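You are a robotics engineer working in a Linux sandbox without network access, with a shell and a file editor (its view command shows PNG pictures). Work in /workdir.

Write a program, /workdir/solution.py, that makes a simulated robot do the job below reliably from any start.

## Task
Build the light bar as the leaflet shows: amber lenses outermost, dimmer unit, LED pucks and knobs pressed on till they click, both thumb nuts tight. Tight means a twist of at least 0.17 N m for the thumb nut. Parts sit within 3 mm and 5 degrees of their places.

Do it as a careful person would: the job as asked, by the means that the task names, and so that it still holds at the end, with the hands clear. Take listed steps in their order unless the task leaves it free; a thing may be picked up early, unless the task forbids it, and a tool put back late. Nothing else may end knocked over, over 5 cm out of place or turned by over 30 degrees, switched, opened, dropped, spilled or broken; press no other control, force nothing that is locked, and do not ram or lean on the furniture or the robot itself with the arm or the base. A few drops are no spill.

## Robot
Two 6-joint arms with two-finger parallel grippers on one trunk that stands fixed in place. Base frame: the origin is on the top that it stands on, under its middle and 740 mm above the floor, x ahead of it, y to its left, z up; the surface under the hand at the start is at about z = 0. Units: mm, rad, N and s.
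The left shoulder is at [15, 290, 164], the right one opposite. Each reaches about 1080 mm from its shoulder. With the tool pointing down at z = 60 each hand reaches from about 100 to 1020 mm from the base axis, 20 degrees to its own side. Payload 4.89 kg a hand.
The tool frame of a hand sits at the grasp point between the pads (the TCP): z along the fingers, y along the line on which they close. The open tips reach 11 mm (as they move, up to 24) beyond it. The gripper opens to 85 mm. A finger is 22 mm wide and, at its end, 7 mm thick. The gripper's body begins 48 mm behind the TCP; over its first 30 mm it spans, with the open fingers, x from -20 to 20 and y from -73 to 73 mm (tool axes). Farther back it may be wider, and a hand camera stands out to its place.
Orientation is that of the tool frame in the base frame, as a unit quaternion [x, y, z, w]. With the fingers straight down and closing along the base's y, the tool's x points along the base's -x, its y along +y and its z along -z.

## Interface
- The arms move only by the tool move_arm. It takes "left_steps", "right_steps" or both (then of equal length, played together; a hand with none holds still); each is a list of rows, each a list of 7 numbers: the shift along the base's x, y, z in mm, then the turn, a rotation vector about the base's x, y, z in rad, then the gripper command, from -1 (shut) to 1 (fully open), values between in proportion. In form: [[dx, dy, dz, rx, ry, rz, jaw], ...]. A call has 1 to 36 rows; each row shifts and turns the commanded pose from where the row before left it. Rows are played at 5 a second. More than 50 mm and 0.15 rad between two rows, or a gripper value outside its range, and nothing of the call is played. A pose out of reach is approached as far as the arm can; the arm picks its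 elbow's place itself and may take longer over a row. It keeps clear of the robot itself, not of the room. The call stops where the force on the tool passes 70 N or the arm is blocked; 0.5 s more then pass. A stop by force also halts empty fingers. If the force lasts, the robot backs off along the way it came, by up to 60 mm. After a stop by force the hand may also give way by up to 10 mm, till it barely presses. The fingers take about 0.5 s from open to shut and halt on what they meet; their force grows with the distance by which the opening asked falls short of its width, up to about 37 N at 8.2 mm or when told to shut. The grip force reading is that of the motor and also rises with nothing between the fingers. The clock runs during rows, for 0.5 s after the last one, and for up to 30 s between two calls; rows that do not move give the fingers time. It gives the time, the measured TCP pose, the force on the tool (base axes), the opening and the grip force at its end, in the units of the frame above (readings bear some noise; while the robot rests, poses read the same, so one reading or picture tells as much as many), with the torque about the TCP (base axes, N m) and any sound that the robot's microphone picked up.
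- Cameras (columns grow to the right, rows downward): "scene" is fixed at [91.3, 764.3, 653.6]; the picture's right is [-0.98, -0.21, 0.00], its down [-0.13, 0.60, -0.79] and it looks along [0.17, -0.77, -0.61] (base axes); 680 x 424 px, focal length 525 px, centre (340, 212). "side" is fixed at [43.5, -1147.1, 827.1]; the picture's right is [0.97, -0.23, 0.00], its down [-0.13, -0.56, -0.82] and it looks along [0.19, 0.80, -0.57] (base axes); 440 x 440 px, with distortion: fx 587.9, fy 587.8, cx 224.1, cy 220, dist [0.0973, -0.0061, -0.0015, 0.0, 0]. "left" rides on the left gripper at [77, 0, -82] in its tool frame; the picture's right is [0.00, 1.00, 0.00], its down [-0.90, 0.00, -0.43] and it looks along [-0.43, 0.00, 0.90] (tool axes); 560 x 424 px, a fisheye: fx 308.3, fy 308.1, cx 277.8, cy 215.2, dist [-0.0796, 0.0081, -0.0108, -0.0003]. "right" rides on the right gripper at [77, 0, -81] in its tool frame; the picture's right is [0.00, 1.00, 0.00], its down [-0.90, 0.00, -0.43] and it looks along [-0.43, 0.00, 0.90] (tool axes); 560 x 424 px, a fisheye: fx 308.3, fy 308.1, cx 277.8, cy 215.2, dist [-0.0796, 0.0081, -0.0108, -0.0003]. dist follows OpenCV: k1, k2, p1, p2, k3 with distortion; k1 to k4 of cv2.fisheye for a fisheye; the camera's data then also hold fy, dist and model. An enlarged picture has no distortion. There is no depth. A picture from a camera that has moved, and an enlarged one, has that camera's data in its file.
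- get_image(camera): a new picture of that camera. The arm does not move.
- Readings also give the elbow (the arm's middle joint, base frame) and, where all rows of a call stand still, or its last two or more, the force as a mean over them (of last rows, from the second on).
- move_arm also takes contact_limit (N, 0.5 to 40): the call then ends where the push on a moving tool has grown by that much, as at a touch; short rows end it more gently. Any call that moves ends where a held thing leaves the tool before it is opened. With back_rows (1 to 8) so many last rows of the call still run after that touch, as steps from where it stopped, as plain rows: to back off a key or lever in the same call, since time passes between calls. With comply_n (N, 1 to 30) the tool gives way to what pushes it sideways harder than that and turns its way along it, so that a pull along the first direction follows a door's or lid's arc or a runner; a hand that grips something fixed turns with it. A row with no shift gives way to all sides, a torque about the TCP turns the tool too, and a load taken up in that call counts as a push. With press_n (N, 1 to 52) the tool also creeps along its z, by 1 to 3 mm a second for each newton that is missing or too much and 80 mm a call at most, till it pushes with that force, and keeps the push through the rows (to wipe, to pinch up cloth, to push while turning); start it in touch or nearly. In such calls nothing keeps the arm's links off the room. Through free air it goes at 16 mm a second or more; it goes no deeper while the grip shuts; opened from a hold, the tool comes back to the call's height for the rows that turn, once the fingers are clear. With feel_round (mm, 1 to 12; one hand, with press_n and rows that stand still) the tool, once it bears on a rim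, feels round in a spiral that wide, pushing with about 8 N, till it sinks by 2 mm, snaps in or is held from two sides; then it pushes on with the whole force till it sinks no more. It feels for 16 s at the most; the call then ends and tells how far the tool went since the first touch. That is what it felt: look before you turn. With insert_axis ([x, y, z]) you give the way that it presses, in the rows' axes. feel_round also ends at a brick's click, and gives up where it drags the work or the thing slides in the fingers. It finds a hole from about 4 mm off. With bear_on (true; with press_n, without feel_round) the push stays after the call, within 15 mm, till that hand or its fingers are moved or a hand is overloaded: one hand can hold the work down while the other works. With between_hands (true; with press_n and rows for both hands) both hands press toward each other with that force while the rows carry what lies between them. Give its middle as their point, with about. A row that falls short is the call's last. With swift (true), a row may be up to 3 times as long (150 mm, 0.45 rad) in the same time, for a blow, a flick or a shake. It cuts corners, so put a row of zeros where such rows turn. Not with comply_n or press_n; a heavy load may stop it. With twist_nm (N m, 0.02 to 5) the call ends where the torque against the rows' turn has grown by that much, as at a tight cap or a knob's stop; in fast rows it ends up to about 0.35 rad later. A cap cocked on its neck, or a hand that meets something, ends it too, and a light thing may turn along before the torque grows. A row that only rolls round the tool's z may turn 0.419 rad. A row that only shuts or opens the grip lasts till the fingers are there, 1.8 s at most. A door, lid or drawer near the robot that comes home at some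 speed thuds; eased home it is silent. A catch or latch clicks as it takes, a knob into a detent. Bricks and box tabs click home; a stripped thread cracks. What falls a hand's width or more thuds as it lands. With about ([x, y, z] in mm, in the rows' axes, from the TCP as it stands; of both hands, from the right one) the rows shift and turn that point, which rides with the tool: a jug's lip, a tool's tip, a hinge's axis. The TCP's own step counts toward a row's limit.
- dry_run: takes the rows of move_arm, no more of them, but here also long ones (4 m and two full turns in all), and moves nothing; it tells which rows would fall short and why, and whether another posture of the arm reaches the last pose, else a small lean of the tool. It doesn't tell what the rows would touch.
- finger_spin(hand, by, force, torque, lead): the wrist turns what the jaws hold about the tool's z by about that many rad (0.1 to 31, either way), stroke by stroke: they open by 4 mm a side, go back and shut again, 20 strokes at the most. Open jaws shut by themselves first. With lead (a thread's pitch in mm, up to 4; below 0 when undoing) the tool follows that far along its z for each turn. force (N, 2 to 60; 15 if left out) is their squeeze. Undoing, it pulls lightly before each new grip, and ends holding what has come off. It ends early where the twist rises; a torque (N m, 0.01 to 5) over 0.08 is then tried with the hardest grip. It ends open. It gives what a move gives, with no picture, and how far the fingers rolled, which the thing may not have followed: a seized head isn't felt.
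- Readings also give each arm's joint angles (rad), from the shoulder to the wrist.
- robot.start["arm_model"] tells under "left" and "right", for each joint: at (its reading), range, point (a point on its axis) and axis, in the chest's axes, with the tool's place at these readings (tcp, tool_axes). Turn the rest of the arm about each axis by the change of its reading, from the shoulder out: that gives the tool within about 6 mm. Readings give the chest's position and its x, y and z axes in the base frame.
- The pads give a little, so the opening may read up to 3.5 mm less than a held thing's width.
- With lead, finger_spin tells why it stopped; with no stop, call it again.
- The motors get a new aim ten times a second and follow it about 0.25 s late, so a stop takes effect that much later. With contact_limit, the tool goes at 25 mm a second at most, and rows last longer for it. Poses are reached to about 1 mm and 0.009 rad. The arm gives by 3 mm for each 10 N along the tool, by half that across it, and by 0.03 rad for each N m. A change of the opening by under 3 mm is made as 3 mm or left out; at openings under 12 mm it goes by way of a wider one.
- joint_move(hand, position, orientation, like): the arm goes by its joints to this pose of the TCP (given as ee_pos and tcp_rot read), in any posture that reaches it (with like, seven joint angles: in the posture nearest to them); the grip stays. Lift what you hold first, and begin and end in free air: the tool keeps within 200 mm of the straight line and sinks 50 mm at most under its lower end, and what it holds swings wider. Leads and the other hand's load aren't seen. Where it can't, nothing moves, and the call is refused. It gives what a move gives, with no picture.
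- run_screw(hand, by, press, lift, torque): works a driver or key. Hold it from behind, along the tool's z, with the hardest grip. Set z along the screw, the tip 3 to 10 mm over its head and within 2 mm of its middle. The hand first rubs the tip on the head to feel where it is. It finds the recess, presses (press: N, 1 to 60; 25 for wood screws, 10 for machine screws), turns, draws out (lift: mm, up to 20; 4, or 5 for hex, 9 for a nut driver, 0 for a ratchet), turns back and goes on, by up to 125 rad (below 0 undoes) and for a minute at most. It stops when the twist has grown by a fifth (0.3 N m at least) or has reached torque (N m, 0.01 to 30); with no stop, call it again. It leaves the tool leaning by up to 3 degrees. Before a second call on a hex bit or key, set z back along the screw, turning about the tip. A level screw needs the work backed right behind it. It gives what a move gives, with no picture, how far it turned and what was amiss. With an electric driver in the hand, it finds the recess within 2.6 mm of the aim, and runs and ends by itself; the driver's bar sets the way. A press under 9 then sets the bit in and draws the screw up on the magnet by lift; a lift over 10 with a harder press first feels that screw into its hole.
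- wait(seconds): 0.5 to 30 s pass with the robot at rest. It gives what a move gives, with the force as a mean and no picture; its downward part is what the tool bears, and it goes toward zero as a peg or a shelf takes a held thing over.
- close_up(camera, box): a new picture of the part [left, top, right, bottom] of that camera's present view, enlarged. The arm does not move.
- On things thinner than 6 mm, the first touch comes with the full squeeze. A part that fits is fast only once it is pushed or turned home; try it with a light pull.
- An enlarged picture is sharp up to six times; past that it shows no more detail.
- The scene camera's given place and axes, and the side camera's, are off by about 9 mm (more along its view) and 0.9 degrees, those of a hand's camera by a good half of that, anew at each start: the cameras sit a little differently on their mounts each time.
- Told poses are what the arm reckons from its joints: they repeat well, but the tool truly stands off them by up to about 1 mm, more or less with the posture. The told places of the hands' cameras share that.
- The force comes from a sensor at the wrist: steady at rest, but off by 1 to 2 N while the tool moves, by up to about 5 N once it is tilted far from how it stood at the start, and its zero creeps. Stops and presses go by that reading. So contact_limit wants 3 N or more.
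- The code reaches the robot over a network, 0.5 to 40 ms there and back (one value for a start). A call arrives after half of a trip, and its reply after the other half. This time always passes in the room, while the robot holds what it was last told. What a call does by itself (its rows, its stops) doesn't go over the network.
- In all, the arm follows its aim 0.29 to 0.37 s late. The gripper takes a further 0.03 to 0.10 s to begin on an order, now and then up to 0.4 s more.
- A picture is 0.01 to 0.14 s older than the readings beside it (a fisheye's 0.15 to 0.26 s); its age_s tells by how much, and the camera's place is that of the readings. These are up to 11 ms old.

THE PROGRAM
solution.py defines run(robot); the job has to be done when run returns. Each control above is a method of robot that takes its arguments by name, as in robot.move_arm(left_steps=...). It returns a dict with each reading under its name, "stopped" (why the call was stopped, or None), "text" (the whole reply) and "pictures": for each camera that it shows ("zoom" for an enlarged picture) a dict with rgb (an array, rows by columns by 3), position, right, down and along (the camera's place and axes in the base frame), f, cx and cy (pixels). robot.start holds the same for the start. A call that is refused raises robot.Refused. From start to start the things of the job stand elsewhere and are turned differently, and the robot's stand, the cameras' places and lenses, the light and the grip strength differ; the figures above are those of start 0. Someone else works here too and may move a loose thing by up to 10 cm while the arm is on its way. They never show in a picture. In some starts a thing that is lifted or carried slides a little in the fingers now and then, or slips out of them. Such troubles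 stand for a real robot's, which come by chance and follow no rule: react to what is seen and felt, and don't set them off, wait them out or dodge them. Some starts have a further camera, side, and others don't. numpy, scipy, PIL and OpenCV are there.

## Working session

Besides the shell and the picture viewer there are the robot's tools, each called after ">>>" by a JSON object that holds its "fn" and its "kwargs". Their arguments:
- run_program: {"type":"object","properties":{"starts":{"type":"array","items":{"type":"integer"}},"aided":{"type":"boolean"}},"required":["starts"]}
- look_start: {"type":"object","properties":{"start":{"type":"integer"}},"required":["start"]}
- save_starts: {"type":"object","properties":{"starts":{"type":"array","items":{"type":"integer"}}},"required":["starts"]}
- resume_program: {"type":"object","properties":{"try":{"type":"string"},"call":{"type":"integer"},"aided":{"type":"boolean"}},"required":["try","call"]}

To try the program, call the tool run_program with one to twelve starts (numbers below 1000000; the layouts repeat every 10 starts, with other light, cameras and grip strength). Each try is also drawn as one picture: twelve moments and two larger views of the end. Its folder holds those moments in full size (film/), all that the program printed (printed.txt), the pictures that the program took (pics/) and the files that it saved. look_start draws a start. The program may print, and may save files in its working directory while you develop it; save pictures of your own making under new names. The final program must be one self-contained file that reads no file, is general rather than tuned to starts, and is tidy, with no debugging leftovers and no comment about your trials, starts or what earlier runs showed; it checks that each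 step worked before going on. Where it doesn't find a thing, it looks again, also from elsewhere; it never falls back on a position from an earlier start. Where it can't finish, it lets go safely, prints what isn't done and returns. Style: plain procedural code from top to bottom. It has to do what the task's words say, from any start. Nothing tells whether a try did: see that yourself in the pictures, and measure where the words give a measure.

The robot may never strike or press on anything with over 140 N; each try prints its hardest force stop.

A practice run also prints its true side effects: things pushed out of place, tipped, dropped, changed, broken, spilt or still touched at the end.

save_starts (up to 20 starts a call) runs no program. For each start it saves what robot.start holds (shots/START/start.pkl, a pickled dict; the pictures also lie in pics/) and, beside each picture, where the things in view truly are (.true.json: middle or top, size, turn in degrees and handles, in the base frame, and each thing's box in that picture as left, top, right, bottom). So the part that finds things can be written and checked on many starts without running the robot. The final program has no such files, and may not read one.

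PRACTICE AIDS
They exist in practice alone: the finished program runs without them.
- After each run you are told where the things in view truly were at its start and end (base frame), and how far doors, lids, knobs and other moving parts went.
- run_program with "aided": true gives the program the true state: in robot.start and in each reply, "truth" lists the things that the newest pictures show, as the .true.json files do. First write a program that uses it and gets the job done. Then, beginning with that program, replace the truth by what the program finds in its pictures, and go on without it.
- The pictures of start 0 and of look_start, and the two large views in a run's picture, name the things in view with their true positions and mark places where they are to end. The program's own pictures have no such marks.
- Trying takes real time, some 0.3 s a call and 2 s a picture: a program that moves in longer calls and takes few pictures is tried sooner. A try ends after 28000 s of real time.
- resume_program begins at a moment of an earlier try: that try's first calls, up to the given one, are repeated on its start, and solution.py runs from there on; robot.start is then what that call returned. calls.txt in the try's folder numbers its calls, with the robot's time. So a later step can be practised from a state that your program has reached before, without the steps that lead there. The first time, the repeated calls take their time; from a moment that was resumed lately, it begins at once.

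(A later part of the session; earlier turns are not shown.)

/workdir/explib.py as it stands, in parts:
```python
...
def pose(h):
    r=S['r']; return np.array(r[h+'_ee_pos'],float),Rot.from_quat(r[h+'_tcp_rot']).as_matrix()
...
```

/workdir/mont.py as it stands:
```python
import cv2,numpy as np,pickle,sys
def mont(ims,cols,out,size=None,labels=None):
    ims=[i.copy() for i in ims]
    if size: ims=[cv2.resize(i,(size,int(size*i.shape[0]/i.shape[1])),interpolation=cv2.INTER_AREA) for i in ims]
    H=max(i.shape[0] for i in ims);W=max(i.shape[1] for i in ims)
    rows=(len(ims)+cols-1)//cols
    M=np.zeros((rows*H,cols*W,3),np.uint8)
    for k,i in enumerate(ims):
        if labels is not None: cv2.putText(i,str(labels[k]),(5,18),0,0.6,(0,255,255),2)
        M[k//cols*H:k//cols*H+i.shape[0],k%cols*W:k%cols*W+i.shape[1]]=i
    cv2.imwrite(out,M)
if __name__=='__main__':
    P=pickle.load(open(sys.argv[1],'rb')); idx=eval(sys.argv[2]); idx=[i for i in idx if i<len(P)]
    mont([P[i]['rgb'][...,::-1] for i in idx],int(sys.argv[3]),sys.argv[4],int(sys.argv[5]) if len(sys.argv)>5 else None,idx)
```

View /workdir/v/a.png

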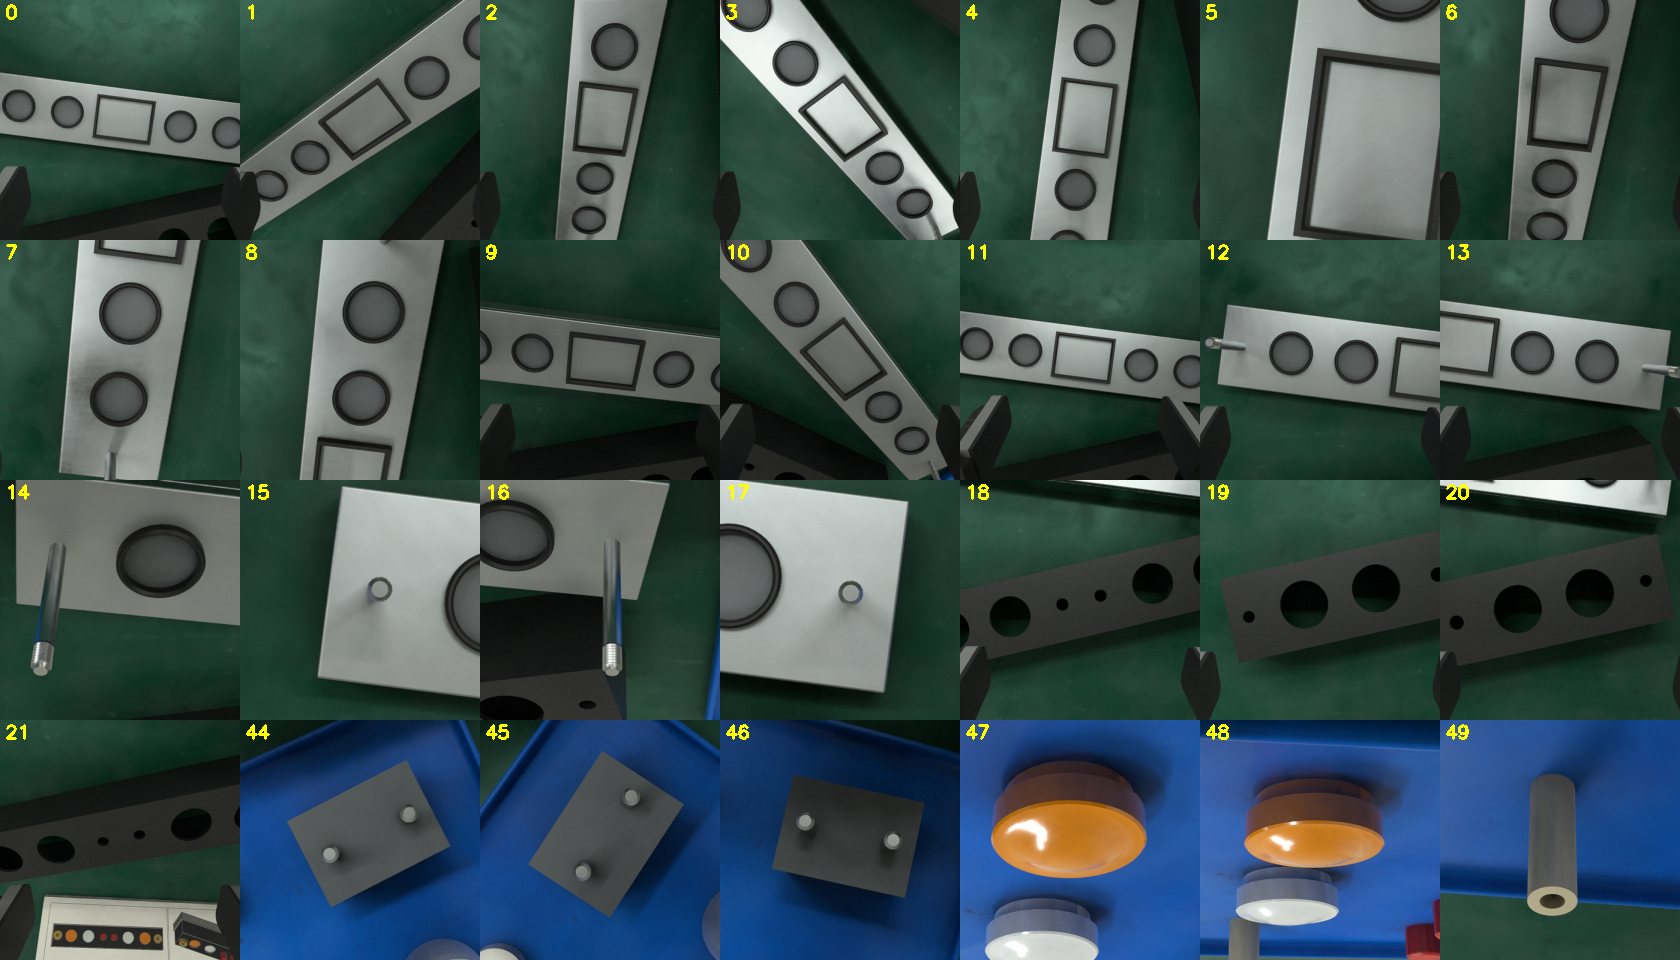

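```bash
cd /workdir; cat > meas.py <<'EOF'
import numpy as np, cv2, pickle
from scipy.spatial.transform import Rotation as Rot
from scipy.optimize import least_squares
from scipy.ndimage import map_coordinates
from mont import mont
def cam(p,cal):
    A=np.array([p['right'],p['down'],p['along']],float); U,_,V=np.linalg.svd(A); A=U@V
    C=np.array(p['position'])+A.T@cal[:3]; A=Rot.from_rotvec(cal[3:6]/1000).as_matrix()@A
    return C,A
def proj(p,cal,P):
    C,A=cam(p,cal); Q=(P-C)@A.T
    fs=1+(cal[6]/1000 if len(cal)>6 else 0)
    return Q[:,:2]/Q[:,2:]*p['f']*fs+[p['cx']-.5,p['cy']-.5]
def circle(x,y,z,r,pol,side=0,n=48):
    a=(np.arange(n)+.5)*2*np.pi/n; O=np.c_[np.cos(a),np.sin(a),0*a]
    return np.c_[np.array([x,y,z])+r*O,-O[:,1],O[:,0],0*a,O,np.full(n,pol),np.full(n,side)]
def rect(x,y,z,a,b,pol,side=0,na=20,nb=16):
    out=[]
    for s in (1,-1):
        for t in np.linspace(-1,1,na+2)[1:-1]: out.append([x+a*t,y+s*b,z,1,0,0,0,s,0,pol,side])
        for t in np.linspace(-1,1,nb+2)[1:-1]: out.append([x+a*s,y+t*b,z,0,1,0,s,0,0,pol,side])
    return np.array(out)
def place(E,pose):
    R=(Rot.from_euler('z',pose[3],degrees=True)*Rot.from_rotvec([pose[4]/1000,pose[5]/1000,0])).as_matrix()
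    return np.c_[E[:,:3]@R.T+pose[:3],E[:,3:6]@R.T,E[:,6:9]@R.T,E[:,9:]]
def prep(p):
    if 'g' not in p: p['g']=cv2.GaussianBlur(p['rgb'].astype(np.float32),(0,0),0.8)
    return p['g']
def normals(p,cal,W):
    uv=proj(p,cal,W[:,:3]); t=proj(p,cal,W[:,:3]+.01*W[:,3:6])-uv; o=proj(p,cal,W[:,:3]+.01*W[:,6:9])-uv
    n=np.c_[t[:,1],-t[:,0]]; n/=np.linalg.norm(n,axis=1)[:,None]; n*=np.sign((n*o).sum(1))[:,None]
    C,_=cam(p,cal); face=((C-W[:,:3])*W[:,6:9]).sum(1)
    h,w=p['rgb'].shape[:2]
    ok=(W[:,10]*face>=0)&(uv>4).all(1)&(uv<[w-5,h-5]).all(1)
    return uv,n,ok
def search(p,cal,W,rad,thr=2.0):
    g=prep(p); uv,n,ok=normals(p,cal,W)
    s=np.arange(-rad-1,rad+1.01,.5); t=np.c_[-n[:,1],n[:,0]]
    prof=0
    for k in (-2,-1,0,1,2):
        X=(uv[:,None]+n[:,None]*s[None,:,None]+t[:,None]*k).astype(np.float32)
        prof=prof+cv2.remap(g,X[...,0],X[...,1],cv2.INTER_CUBIC,borderMode=cv2.BORDER_REPLICATE)/5
    d=prof[:,2:]-prof[:,:-2]; s=s[1:-1]
    m=np.linalg.norm(d,axis=2)/np.sqrt(3); m=np.where(W[:,9:10]*d.sum(2)>=0,m,0)
    pk=(m[:,1:-1]>=m[:,2:])&(m[:,1:-1]>m[:,:-2])
    sc=pk*m[:,1:-1]*np.exp(-.5*(s[1:-1]/(rad*.7))**2); k=sc.argmax(1)+1; i=np.arange(len(k))
    a,b,c=m[i,k-1],m[i,k],m[i,k+1]; off=s[k]+.25*(a-c)/np.minimum(a-2*b+c,-1e-6)
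    ok&=(sc.max(1)>0)&(b>thr)
    return uv+n*off[:,None],n,ok
def coarse(p,cal,W,rad):
    g=cv2.GaussianBlur(prep(p).mean(2),(0,0),1.5); gx=cv2.Sobel(g,-1,1,0)/8; gy=cv2.Sobel(g,-1,0,1)/8
    uv,n,ok=normals(p,cal,W); uv,n,pol=uv[ok],n[ok],W[ok,9]
    d=np.stack(np.meshgrid(np.arange(-rad,rad+1),np.arange(-rad,rad+1)),-1).reshape(-1,2)
    X=(uv[None]+d[:,None]).astype(np.float32)
    v=cv2.remap(gx,X[...,0],X[...,1],1)*n[:,0]+cv2.remap(gy,X[...,0],X[...,1],1)*n[:,1]
    v=np.where(pol==0,abs(v),v*pol); return d[np.tanh(v/4).sum(1).argmax()]
def draw(p,cal,W,scale=1):
    im=cv2.resize(p['rgb'][...,::-1],None,fx=scale,fy=scale,interpolation=cv2.INTER_CUBIC); uv,n,ok=normals(p,cal,W)
    for q in uv[ok]: cv2.circle(im,tuple(int(round(((x+.5)*scale-.5)*16)) for x in q),16,(0,0,255),-1,cv2.LINE_AA,4)
    return im
def solve(views,model,x,free,rads,verbose=True,thr=2.0):
    """model(x,i)->(cal,W)"""
    keys=[(k,j) for k in free for j in range(np.size(x[k]))] if not isinstance(free,dict) else [(k,j) for k in free for j in free[k]]
    x={k:np.atleast_1d(np.array(v,float)).copy() for k,v in x.items()}
    def put(v):
        for (k,j),u in zip(keys,v): x[k][j]=u
    for rad in rads:
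        M=[]
        for i,p in enumerate(views):
            cal,W=model(x,i)
            if rad<0:
                uv,n,ok=normals(p,cal,W); M.append((uv+coarse(p,cal,W,-rad),n,ok))
            else: M.append(search(p,cal,W,rad,thr))
        def res(v,split=False):
            put(v); out=[]
            for i,p in enumerate(views):
                cal,W=model(x,i); q,n,ok=M[i]; out.append(((proj(p,cal,W[ok,:3])-q[ok])*n[ok]).sum(1))
            return out if split else np.concatenate(out)
        s=least_squares(res,[x[k][j] for k,j in keys],loss='cauchy',f_scale=max(.4,abs(rad)/5),max_nfev=12,diff_step=None,x_scale='jac')
        r=res(s.x,True)
    if verbose: print('med',[round(float(np.median(abs(u))),2) if len(u) else None for u in r])
    return x
EOF
cat > m1.py <<'EOF'
from meas import *
np.set_printoptions(precision=3,suppress=True,linewidth=200)
P=pickle.load(open('runs/009_start0/save.pkl','rb'))
V=[p for p in P if p['name']=='sink']
def sink(g):
    r1,r2,Ro,Ri,H,Hi,Hf,A,B,Ai,Bi,FH,FHi,L,Wd=g
    E=[rect(0,0,0,L,Wd,-1,0,60,12),rect(0,0,0,A,B,1,1),rect(0,0,FH,A,B,1,-1),rect(0,0,0,Ai,Bi,-1,-1),rect(0,0,FHi,Ai,Bi,-1,1)]
    for x in (-r2,-r1,r1,r2): E+=[circle(x,0,0,Ro,1,1),circle(x,0,H,Ro,1,-1),circle(x,0,Hf,Ri,-1,-1),circle(x,0,Hi,Ri,-1,1)]
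    return np.vstack(E)
x=dict(left=np.zeros(7),right=np.zeros(7),pose=[225,-32,20,-97,0,0],g=[55,103,16,13.4,4,3,0.2,29,22,25.4,18.4,4,2.5,156,30])
def model(x,i): return x[V[i]['hand']],place(sink(x['g']),x['pose'])
x=solve(V,model,x,dict(left=range(6),right=range(6),pose=range(4)),[-40,8,6]);print(x)
x=solve(V,model,x,dict(left=range(6),right=range(6),pose=range(6),g=range(15)),[6,4,3,2]);print(x)
pickle.dump(x,open('cal0.pkl','wb'))
mont([draw(V[i],*model(x,i)) for i in (1,5,7,9)],2,'v/a.png')
x=solve(V,model,x,dict(left=range(7),right=range(7),pose=range(6),g=range(15)),[3,2]);print(x)
EOF
time python3 m1.py
```

```text
med [1.0, 0.99, 0.94, 1.02, 0.97, 1.69, 1.16, 1.5, 2.36, 1.09, 0.99, 1.2, 1.31, 1.58, 0.78, 0.92, 0.94, 1.06, 1.18, 3.11, 1.25, 2.37, 2.18, 1.06, 0.88, 0.89, 1.58, 1.74]
{'left': array([-2.025,  2.21 ,  6.781, -1.1  ,  6.816,  3.996,  0.   ]), 'right': array([ 2.104,  1.68 , -8.08 ,  7.747,  0.371, -8.144,  0.   ]), 'pose': array([225.588, -32.408,  23.996, -97.27 ,   0.   ,   0.   ]), 'g': array([ 55. , 103. ,  16. ,  13.4,   4. ,   3. ,   0.2,  29. ,  22. ,  25.4,  18.4,   4. ,   2.5, 156. ,  30. ])}
med [0.15, 0.37, 0.17, 0.2, 0.44, 1.04, 0.11, 0.19, 0.27, 0.42, 0.43, 0.4, 0.2, 0.26, 0.8, 0.14, 0.54, 0.34, 0.11, 0.38, 0.8, 1.06, 0.46, 0.17, 0.39, 0.42, 0.91, 0.29]
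{'left': array([-2.061,  2.106,  6.513, -0.109,  6.491,  3.948,  0.   ]), 'right': array([ 2.528,  1.751, -9.415,  7.994,  1.717, -7.425,  0.   ]), 'pose': array([225.565, -32.122,  24.13 , -97.247,   4.095,  -1.   ]), 'g': array([ 55.924, 103.816,  15.886,  13.433,   3.012,   3.023,   0.185,  28.44 ,  21.471,  25.522,  18.508,   5.037,   4.051, 155.362,  29.7  ])}
med [0.15, 0.37, 0.18, 0.2, 0.42, 0.98, 0.11, 0.19, 0.28, 0.42, 0.42, 0.39, 0.22, 0.26, 0.71, 0.16, 0.53, 0.32, 0.12, 0.37, 0.79, 1.02, 0.36, 0.19, 0.43, 0.46, 0.92, 0.29]
{'left': array([-2.06 ,  2.123,  6.592, -0.144,  6.489,  3.933, -0.564]), 'right': array([ 2.49 ,  1.922, -8.137,  7.295,  1.587, -7.42 , -6.079]), 'pose': array([225.568, -32.123,  24.161, -97.247,   3.833,  -0.837]), 'g': array([ 55.931, 103.826,  15.884,  13.431,   3.021,   3.018,   0.195,  28.454,  21.477,  25.528,  18.507,   5.01 ,   4.05 , 155.377,  29.7  ])}
real	1m20.526s
user	1m27.598s
sys	0m0.996s
```

View /workdir/v/a.png

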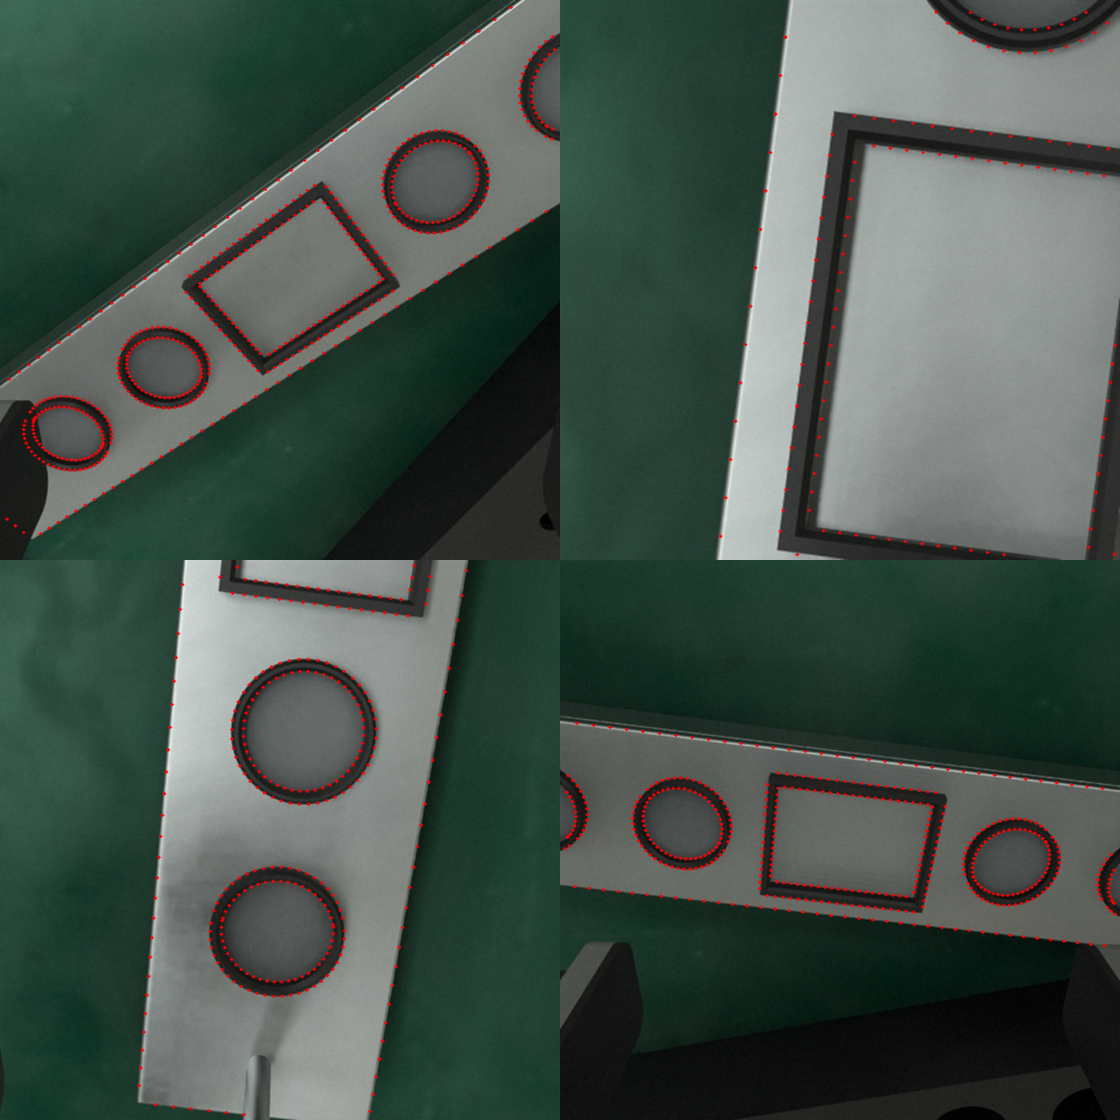

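```bash
cd /workdir; cat > m2.py <<'EOF'
from meas import *
np.set_printoptions(precision=2,suppress=True,linewidth=200)
P=pickle.load(open('runs/009_start0/save.pkl','rb')); Q=pickle.load(open('runs/003_start0/save.pkl','rb'))
cal=pickle.load(open('cal0.pkl','rb'))
out=[]
def go(name,V,fn,g,pose,freeg,rads=(-25,10,6,4,3),fp=(0,1),show=2):
    # each view gets its own small shift
    x=dict(pose=pose,g=g)
    def model(x,i): return cal[V[i]['hand']],place(fn(*x['g']),x['pose'])
    x=solve(V,model,x,dict(pose=fp),rads[:2],False)
    x=solve(V,model,x,dict(pose=fp,g=freeg),rads[1:]); print(name,x)
    out.extend(draw(V[i],*model(x,i)) for i in range(len(V)-show,len(V)))
go('puck',[Q[12],Q[13]],lambda R,H,r,h:np.vstack([circle(0,0,H,R,-1),circle(0,0,0,R,0,1),circle(0,0,h,r,0)]),[13,12,6,12.4],[292,207,4,0,0,0],range(4),fp=(0,1,2))
go('cup',[Q[14],Q[15]],lambda R,H,r,h,r2,r3,h3:np.vstack([circle(0,0,H,R,-1),circle(0,0,0,R,0,1),circle(0,0,H,r,1),circle(0,0,h,r2,1)]),[20,34.5,18,33.5,17,7,0],[371,218,4,0,0,0],range(5),fp=(0,1,2))
go('lens',[Q[17],Q[18],P[48],P[47]],lambda R,H,h,r:np.vstack([circle(0,0,H,R,-1),circle(0,0,h,R,0,1),circle(0,0,0,r,0,1,)[np.r_[0:48]]]),[19,14,5,16.5],[298,-293,4,0,0,0],range(4))
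go('sleeve',[Q[23],P[49]],lambda R,H,r:np.vstack([circle(0,0,H,R,-1),circle(0,0,0,R,0,1),circle(0,0,H,r,1)]),[7,43,3.5],[264,-440,4,0,0,0],range(3),show=1)
go('dimmer',[P[44],P[45],P[46],Q[10]],lambda a,b,H,s,r,h:np.vstack([rect(0,0,H,a,b,0),circle(s,0,h,r,-1,0,16),circle(-s,0,h,r,-1,0,16)]),[25,18,38,15,2.3,56],[211,345,4,-82,0,0],range(6),fp=(0,1,3),show=1)
def cover(a,b,H,r1,r2,R,s,rs,t,rt):
    return np.vstack([rect(0,0,H,a,b,0,0,40,10)]+[circle(k*x,0,H,r,1,0,n) for k in(1,-1) for x,r,n in((r1,R,40),(r2,R,40),(s,rs,16),(t,rt,16))])
go('cover',[p for p in P if p['name']=='cover'][::-1],cover,[154,28,46,56,104,15,15,4,142,3.6],[354,-39,0,-77,0,0],range(10),fp=(0,1,3),show=1)
V=[p for p in P if p['name']=='stud' and p['hand']=='left']
go('stud',V[::-1],lambda s,H,r,h,R:np.vstack([np.vstack([circle(k*s,0,H,r,0,0,24),circle(k*s,0,0,R,0,1,16)]) for k in (1,-1)]),[142,55,2,53,3],cal['pose'],[0,1,2],rads=(-20,8,6,4,3),fp=(0,1),show=1)
mont(out,4,'v/a.png',420)
def ray(p,u,v,z):
    C,A=cam(p,cal[p['hand']]); d=A.T@[(u-p['cx']+.5)/p['f'],(v-p['cy']+.5)/p['f'],1]; return C+d*(z-C[2])/d[2]
out=[]
a=ray(Q[19],137,252,14); go('nut',[Q[19],Q[20]],lambda R,H,r:np.vstack([circle(0,0,H,R,0),circle(0,0,0,R,0,1),circle(0,0,H,r,1)]),[11,10,3],[a[0],a[1],4,0,0,0],range(3))
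a=ray(Q[21],327,308,19); go('knob',[Q[21],Q[22]],lambda R,H,r,h:np.vstack([circle(0,0,h,R,0,-1),circle(0,0,0,R,0,1),circle(0,0,H,r,-1)]),[8,15,7,14],[a[0],a[1],4,0,0,0],range(4))
mont([cv2.resize(o[150:420,0:560],None,fx=1.5,fy=1.5) for o in out],2,'v/b.png')
EOF
time python3 m2.py
```

```text
med [1.3, 0.12]
puck {'pose': array([296.45, 206.96,   1.73,   0.  ,   0.  ,   0.  ]), 'g': array([13.34,  9.96,  5.74, 10.34])}
med [0.2, 1.12]
cup {'pose': array([371.51, 217.99,   3.87,   0.  ,   0.  ,   0.  ]), 'g': array([20.05, 34.63, 17.98, 33.71, 16.94,  7.  ,  0.  ])}
med [1.49, 0.13, 0.78, 1.22]
lens {'pose': array([ 298.34, -293.38,    4.  ,    0.  ,    0.  ,    0.  ]), 'g': array([19.05, 13.56,  6.12, 15.82])}
med [0.19, 0.66]
sleeve {'pose': array([ 263.84, -440.42,    4.  ,    0.  ,    0.  ,    0.  ]), 'g': array([ 6.99, 44.63,  3.52])}
med [1.23, 0.9, 0.48, 0.24]
dimmer {'pose': array([211.43, 344.88,   4.  , -82.38,   0.  ,   0.  ]), 'g': array([24.97, 17.89, 39.64, 14.45,  2.4 , 55.7 ])}
med [0.74, 1.88, 1.07, 0.43, 0.8, 0.2, 0.91, 1.55]
cover {'pose': array([355.48, -39.92,   0.  , -77.05,   0.  ,   0.  ]), 'g': array([153.88,  27.93,  46.15,  55.75, 103.66,  15.62,  14.9 ,   4.55, 143.36,   3.82])}
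med [1.42, 1.24, 1.36, 0.14]
stud {'pose': array([226.39, -31.01,  24.13, -97.25,   4.1 ,  -1.  ]), 'g': array([141.56,  55.46,   1.99,  53.  ,   3.  ])}
med [0.12, 1.63]
nut {'pose': array([ 362.82, -354.74,    4.  ,    0.  ,    0.  ,    0.  ]), 'g': array([12.11, 12.2 ,  3.33])}
med [1.56, 0.53]
knob {'pose': array([ 357.64, -407.81,    4.  ,    0.  ,    0.  ,    0.  ]), 'g': array([ 9.14, 14.77,  8.25, 13.51])}
real	0m5.955s
user	0m7.719s
sys	0m0.404s
```

View /workdir/v/a.png

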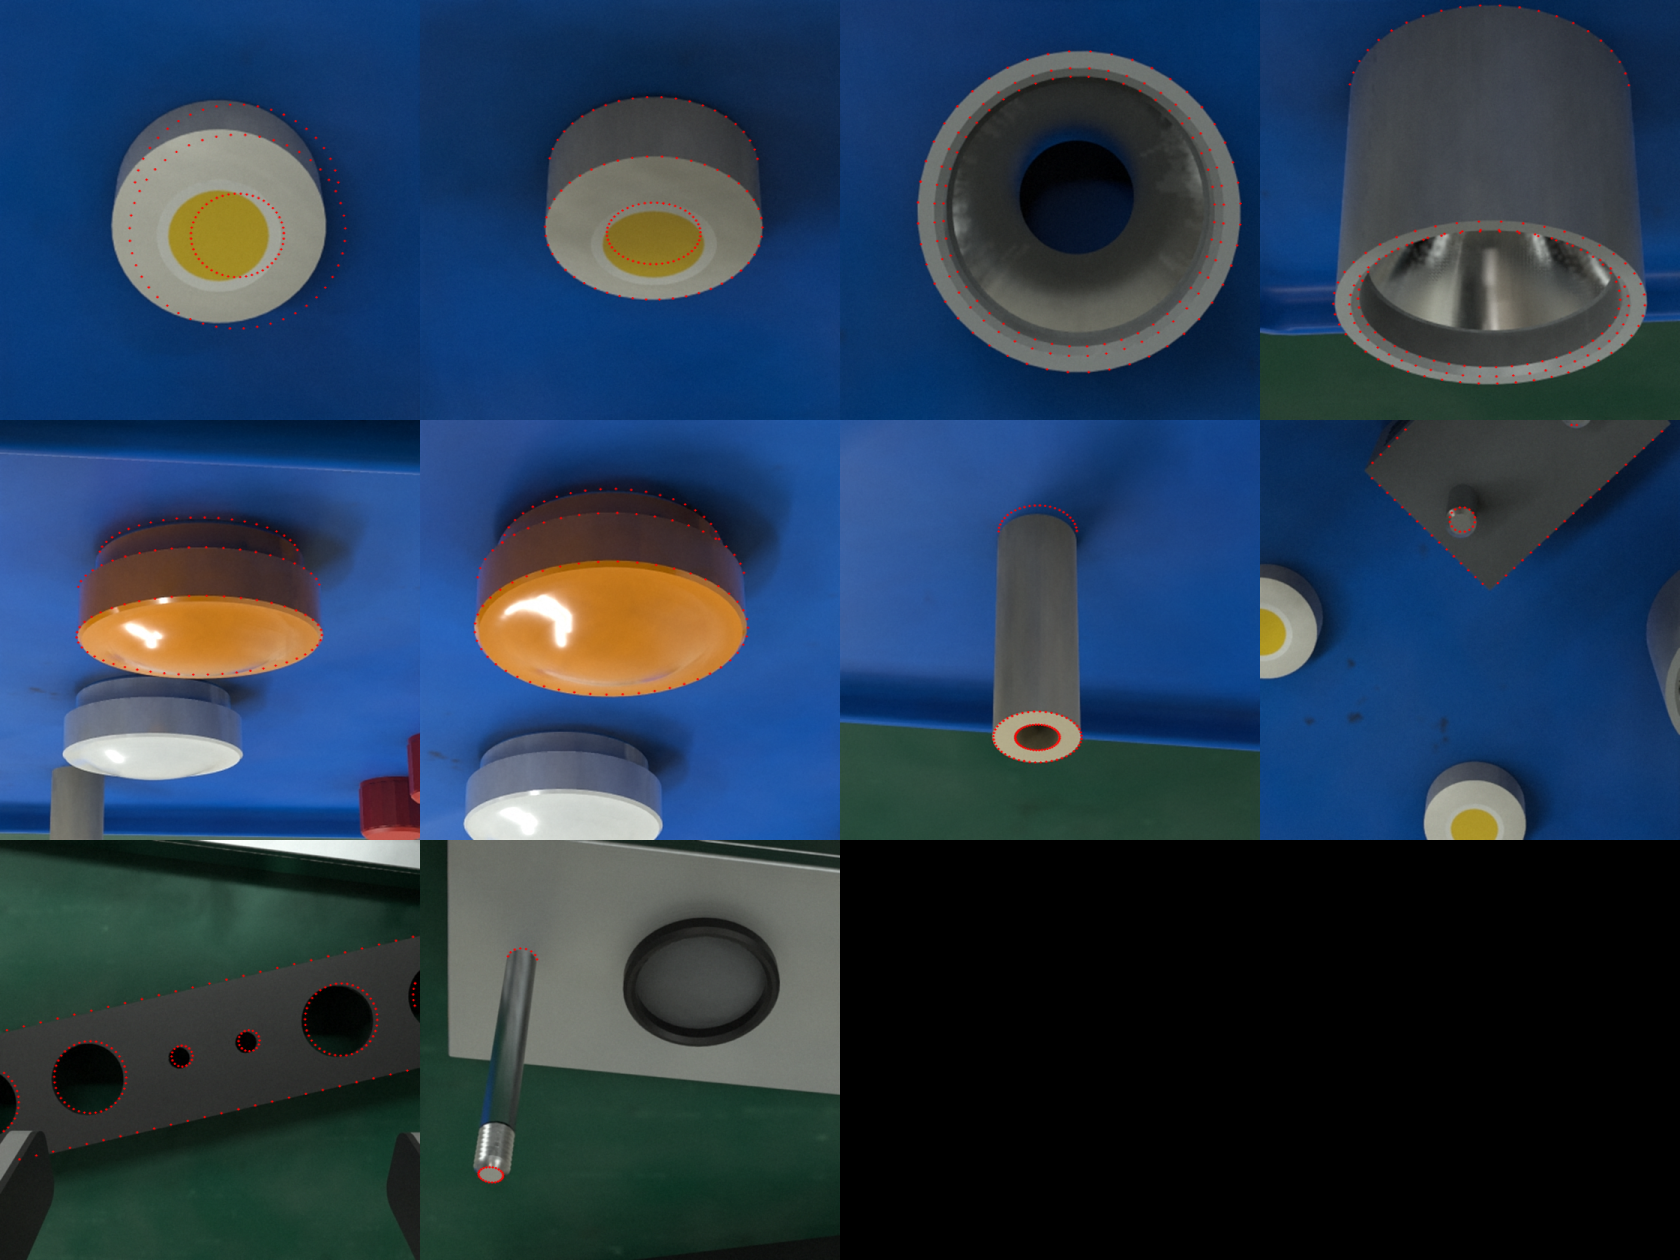

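View /workdir/v/b.png

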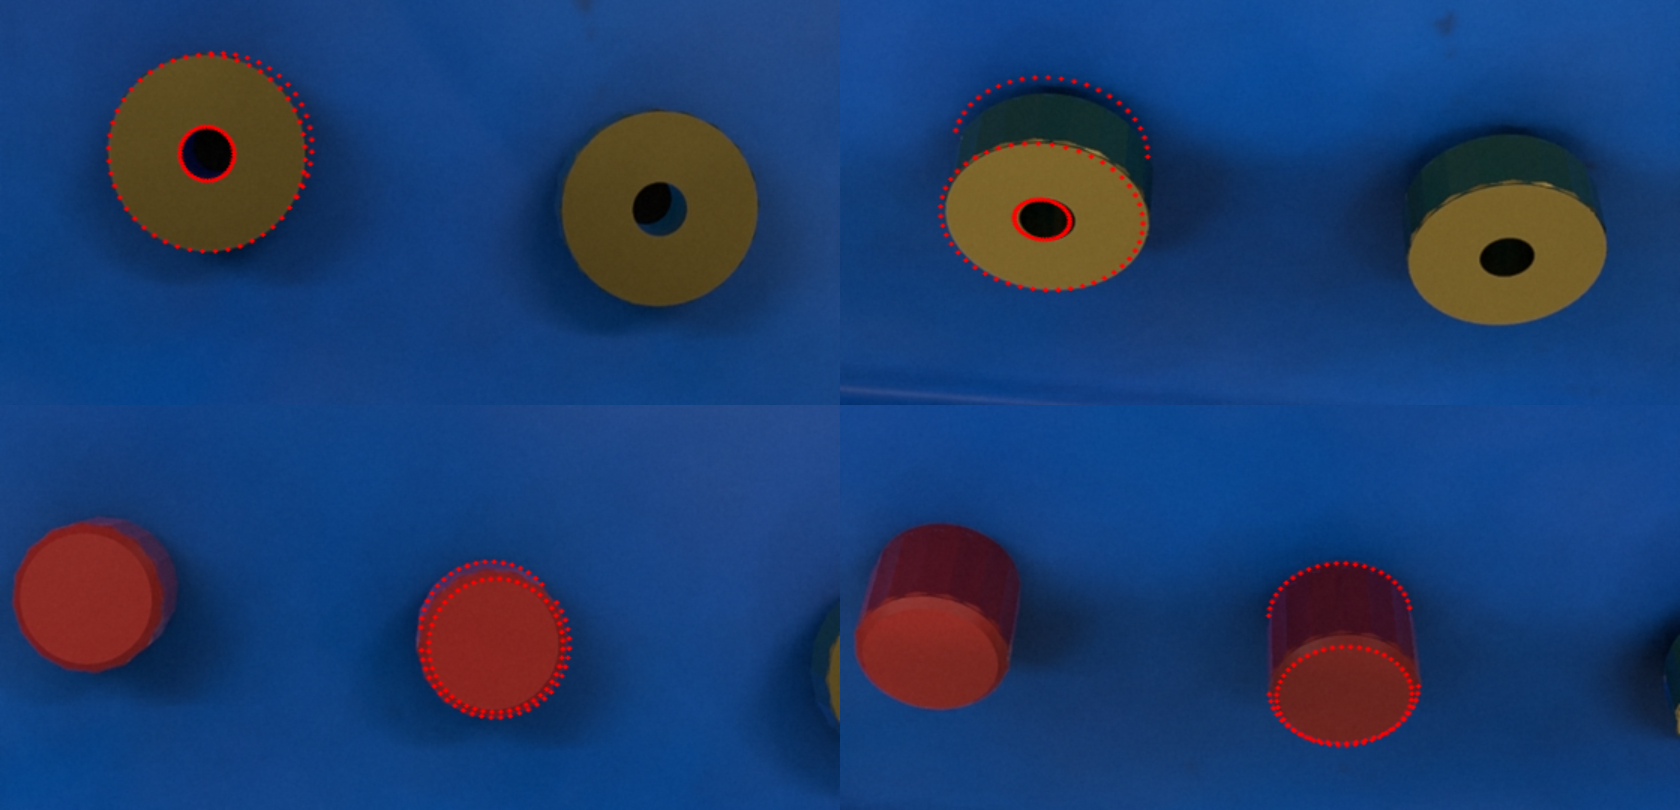

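```bash
cd /workdir; cat > m2.py <<'EOF'
from meas import *
np.set_printoptions(precision=2,suppress=True,linewidth=200)
P=pickle.load(open('runs/009_start0/save.pkl','rb')); Q=pickle.load(open('runs/003_start0/save.pkl','rb'))
cal=pickle.load(open('cal0.pkl','rb'))
out=[]
def go(name,V,fn,g,pose,freeg,rads=(-30,10,6,4,3),fp=(0,1,2),show=1):
    x=dict(g=g,**{f'p{i}':pose for i in range(len(V))})
    def model(x,i): return cal[V[i]['hand']],place(fn(*x['g']),x[f'p{i}'])
    x=solve(V,model,x,{f'p{i}':(0,1) for i in range(len(V))},rads[:2],False)
    x=solve(V,model,x,dict(g=freeg,**{f'p{i}':fp for i in range(len(V))}),rads[1:]); print(name,x)
    out.extend(draw(V[i],*model(x,i)) for i in range(len(V)-show,len(V)))
go('puck',[Q[12],Q[13]],lambda R,H,r,h:np.vstack([circle(0,0,H,R,-1),circle(0,0,0,R,0,1),circle(0,0,h,r,0)]),[13,10,6,12.2],[292,207,4,0,0,0],range(1,4))
go('cup',[Q[14],Q[15]],lambda R,H,r,h,r2:np.vstack([circle(0,0,H,R,-1),circle(0,0,0,R,0,1),circle(0,0,H,r,1),circle(0,0,h,r2,1)]),[20,34.5,18,33.5,17],[371,218,4,0,0,0],range(1,5))
go('lens',[Q[17],Q[18],P[48],P[47]],lambda R,H,h,r,z:np.vstack([circle(0,0,H,R,-1),circle(0,0,h,R,0,1),circle(0,0,z,r,0,1)]),[19,13.5,5.5,16,0],[298,-293,4,0,0,0],range(1,4))
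go('sleeve',[Q[23],P[49]],lambda R,H,r:np.vstack([circle(0,0,H,R,-1),circle(0,0,0,R,0,1),circle(0,0,H,r,1)]),[7,43,3.5],[264,-440,4,0,0,0],range(1,3))
go('dimmer',[P[44],P[45],P[46]],lambda a,b,H,s,r,h:np.vstack([rect(0,0,H,a,b,0),circle(s,0,h,r,-1,0,16),circle(-s,0,h,r,-1,0,16)]),[25,18,40,15,2.3,56],[211,345,4,-82,0,0],[1,3,4,5],fp=(0,1,2,3))
def cover(a,b,H,r1,r2,R,s,rs,t,rt):
    return np.vstack([rect(0,0,H,a,b,0,0,40,10)]+[circle(k*x,0,H,r,1,0,n) for k in(1,-1) for x,r,n in((r1,R,40),(r2,R,40),(s,rs,16),(t,rt,16))])
go('cover',[p for p in P if p['name']=='cover'][::-1],cover,[154,28,46,56,104,15.5,15,4.5,143,3.8],[354,-39,0,-77,0,0],[0,1,3,5,6,7,8,9],fp=(0,1,2,3))
V=[p for p in P if p['name']=='stud' and p['hand']=='left']
go('stud',V[::-1],lambda s,H,r,h,R:np.vstack([rect(0,0,0,155.65,29.75,-1,0,60,20)]+[np.vstack([circle(k*s,0,H,r,0,0,24),circle(k*s,0,0,R,0,1,16),circle(k*104,0,0,15.9,1,1),circle(k*104,0,3,15.9,1,-1)]) for k in (1,-1)]),[143,55,2,53,3],[*cal['pose'][:4],0,0],[0,1,2],rads=(-20,8,6,4,3),fp=(0,1,2,3))
def ray(p,u,v,z):
    C,A=cam(p,cal[p['hand']]); d=A.T@[(u-p['cx']+.5)/p['f'],(v-p['cy']+.5)/p['f'],1]; return C+d*(z-C[2])/d[2]
a=ray(Q[19],137,252,14); go('nut',[Q[19],Q[20]],lambda R,H,r,R2:np.vstack([circle(0,0,H,R,0),circle(0,0,0,R2,0,1),circle(0,0,H,r,1)]),[11.6,10,3.2,12],[a[0],a[1],4,0,0,0],range(3),fp=(0,1))
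a=ray(Q[21],327,308,19); go('knob',[Q[21],Q[22]],lambda R,H,r,h:np.vstack([circle(0,0,h,R,0,-1),circle(0,0,0,R,0,1),circle(0,0,H,r,-1)]),[9,15,8,14],[a[0],a[1],4,0,0,0],range(4),fp=(0,1))
mont(out,3,'v/a.png',480)
EOF
time python3 m2.py
```

```text
med [0.31, 0.15]
puck {'g': array([13.  ,  9.67,  6.01, 11.76]), 'p0': array([294.23, 204.65,   5.03,   0.  ,   0.  ,   0.  ]), 'p1': array([292.67, 206.91,   5.33,   0.  ,   0.  ,   0.  ])}
med [0.08, 0.29]
cup {'g': array([20.  , 34.31, 17.94, 33.36, 16.9 ]), 'p0': array([371.46, 217.96,   4.59,   0.  ,   0.  ,   0.  ]), 'p1': array([370.66, 218.19,   4.67,   0.  ,   0.  ,   0.  ])}
med [0.06, 0.12, 0.18, 0.27]
lens {'g': array([19.  , 12.39,  4.97, 16.48,  0.  ]), 'p0': array([ 299.36, -292.07,    4.31,    0.  ,    0.  ,    0.  ]), 'p1': array([ 298.01, -293.37,    5.59,    0.  ,    0.  ,    0.  ]), 'p2': array([ 298.48, -293.23,    5.24,    0.  ,    0.  ,    0.  ]), 'p3': array([ 298.24, -293.66,    4.87,    0.  ,    0.  ,    0.  ])}
med [0.1, 0.08]
sleeve {'g': array([ 7.  , 42.44,  3.52]), 'p0': array([ 263.85, -440.42,    6.28,    0.  ,    0.  ,    0.  ]), 'p1': array([ 263.7 , -440.25,    6.29,    0.  ,    0.  ,    0.  ])}
med [0.05, 0.09, 0.09]
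dimmer {'g': array([25.  , 18.02, 40.  , 14.92,  2.  , 58.52]), 'p0': array([210.75, 345.26,   1.43, -82.63,   0.  ,   0.  ]), 'p1': array([211.3 , 345.02,   2.11, -82.69,   0.  ,   0.  ]), 'p2': array([211.36, 344.58,   1.75, -82.19,   0.  ,   0.  ])}
med [0.21, 0.09, 0.11, 0.18, 0.17, 0.08, 0.07, 0.19]
cover {'g': array([154.18,  28.08,  46.  ,  55.98, 104.  ,  15.66,  14.98,   4.64, 141.12,   3.86]), 'p0': array([355.43, -40.09,   0.8 , -76.76,   0.  ,   0.  ]), 'p1': array([354.19, -37.47,  -1.79, -77.06,   0.  ,   0.  ]), 'p2': array([355.05, -40.17,  -1.15, -76.91,   0.  ,   0.  ]), 'p3': array([355.62, -40.07,  -1.35, -76.91,   0.  ,   0.  ]), 'p4': array([355.18, -39.76,  -0.19, -76.72,   0.  ,   0.  ]), 'p5': array([354.92, -37.38,  -1.01, -77.07,   0.  ,   0.  ]), 'p6': array([355.19, -39.15,  -0.69, -77.  ,   0.  ,   0.  ]), 'p7': array([356.32, -41.32,  -1.5 , -76.86,   0.  ,   0.  ])}
med [0.35, 0.34, 0.24, 0.32]
stud {'g': array([141.93,  54.35,   2.38,  53.  ,   3.  ]), 'p0': array([225.  , -32.49,  23.86, -97.19,   0.  ,   0.  ]), 'p1': array([225.43, -30.52,  25.65, -97.43,   0.  ,   0.  ]), 'p2': array([224.49, -32.26,  23.84, -97.2 ,   0.  ,   0.  ]), 'p3': array([226.02, -31.81,  25.08, -97.32,   0.  ,   0.  ])}
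med [1.45, 0.92]
nut {'g': array([11.6, 10. ,  3.2, 12. ]), 'p0': array([ 363.09, -355.19,    4.  ,    0.  ,    0.  ,    0.  ]), 'p1': array([ 364.95, -354.53,    4.  ,    0.  ,    0.  ,    0.  ])}
med [0.28, 0.22]
knob {'g': array([ 9.12, 13.93,  9.13, 13.75]), 'p0': array([ 357.54, -408.17,    4.  ,    0.  ,    0.  ,    0.  ]), 'p1': array([ 357.41, -407.74,    4.  ,    0.  ,    0.  ,    0.  ])}
real	0m10.910s
user	0m12.614s
sys	0m0.410s
```

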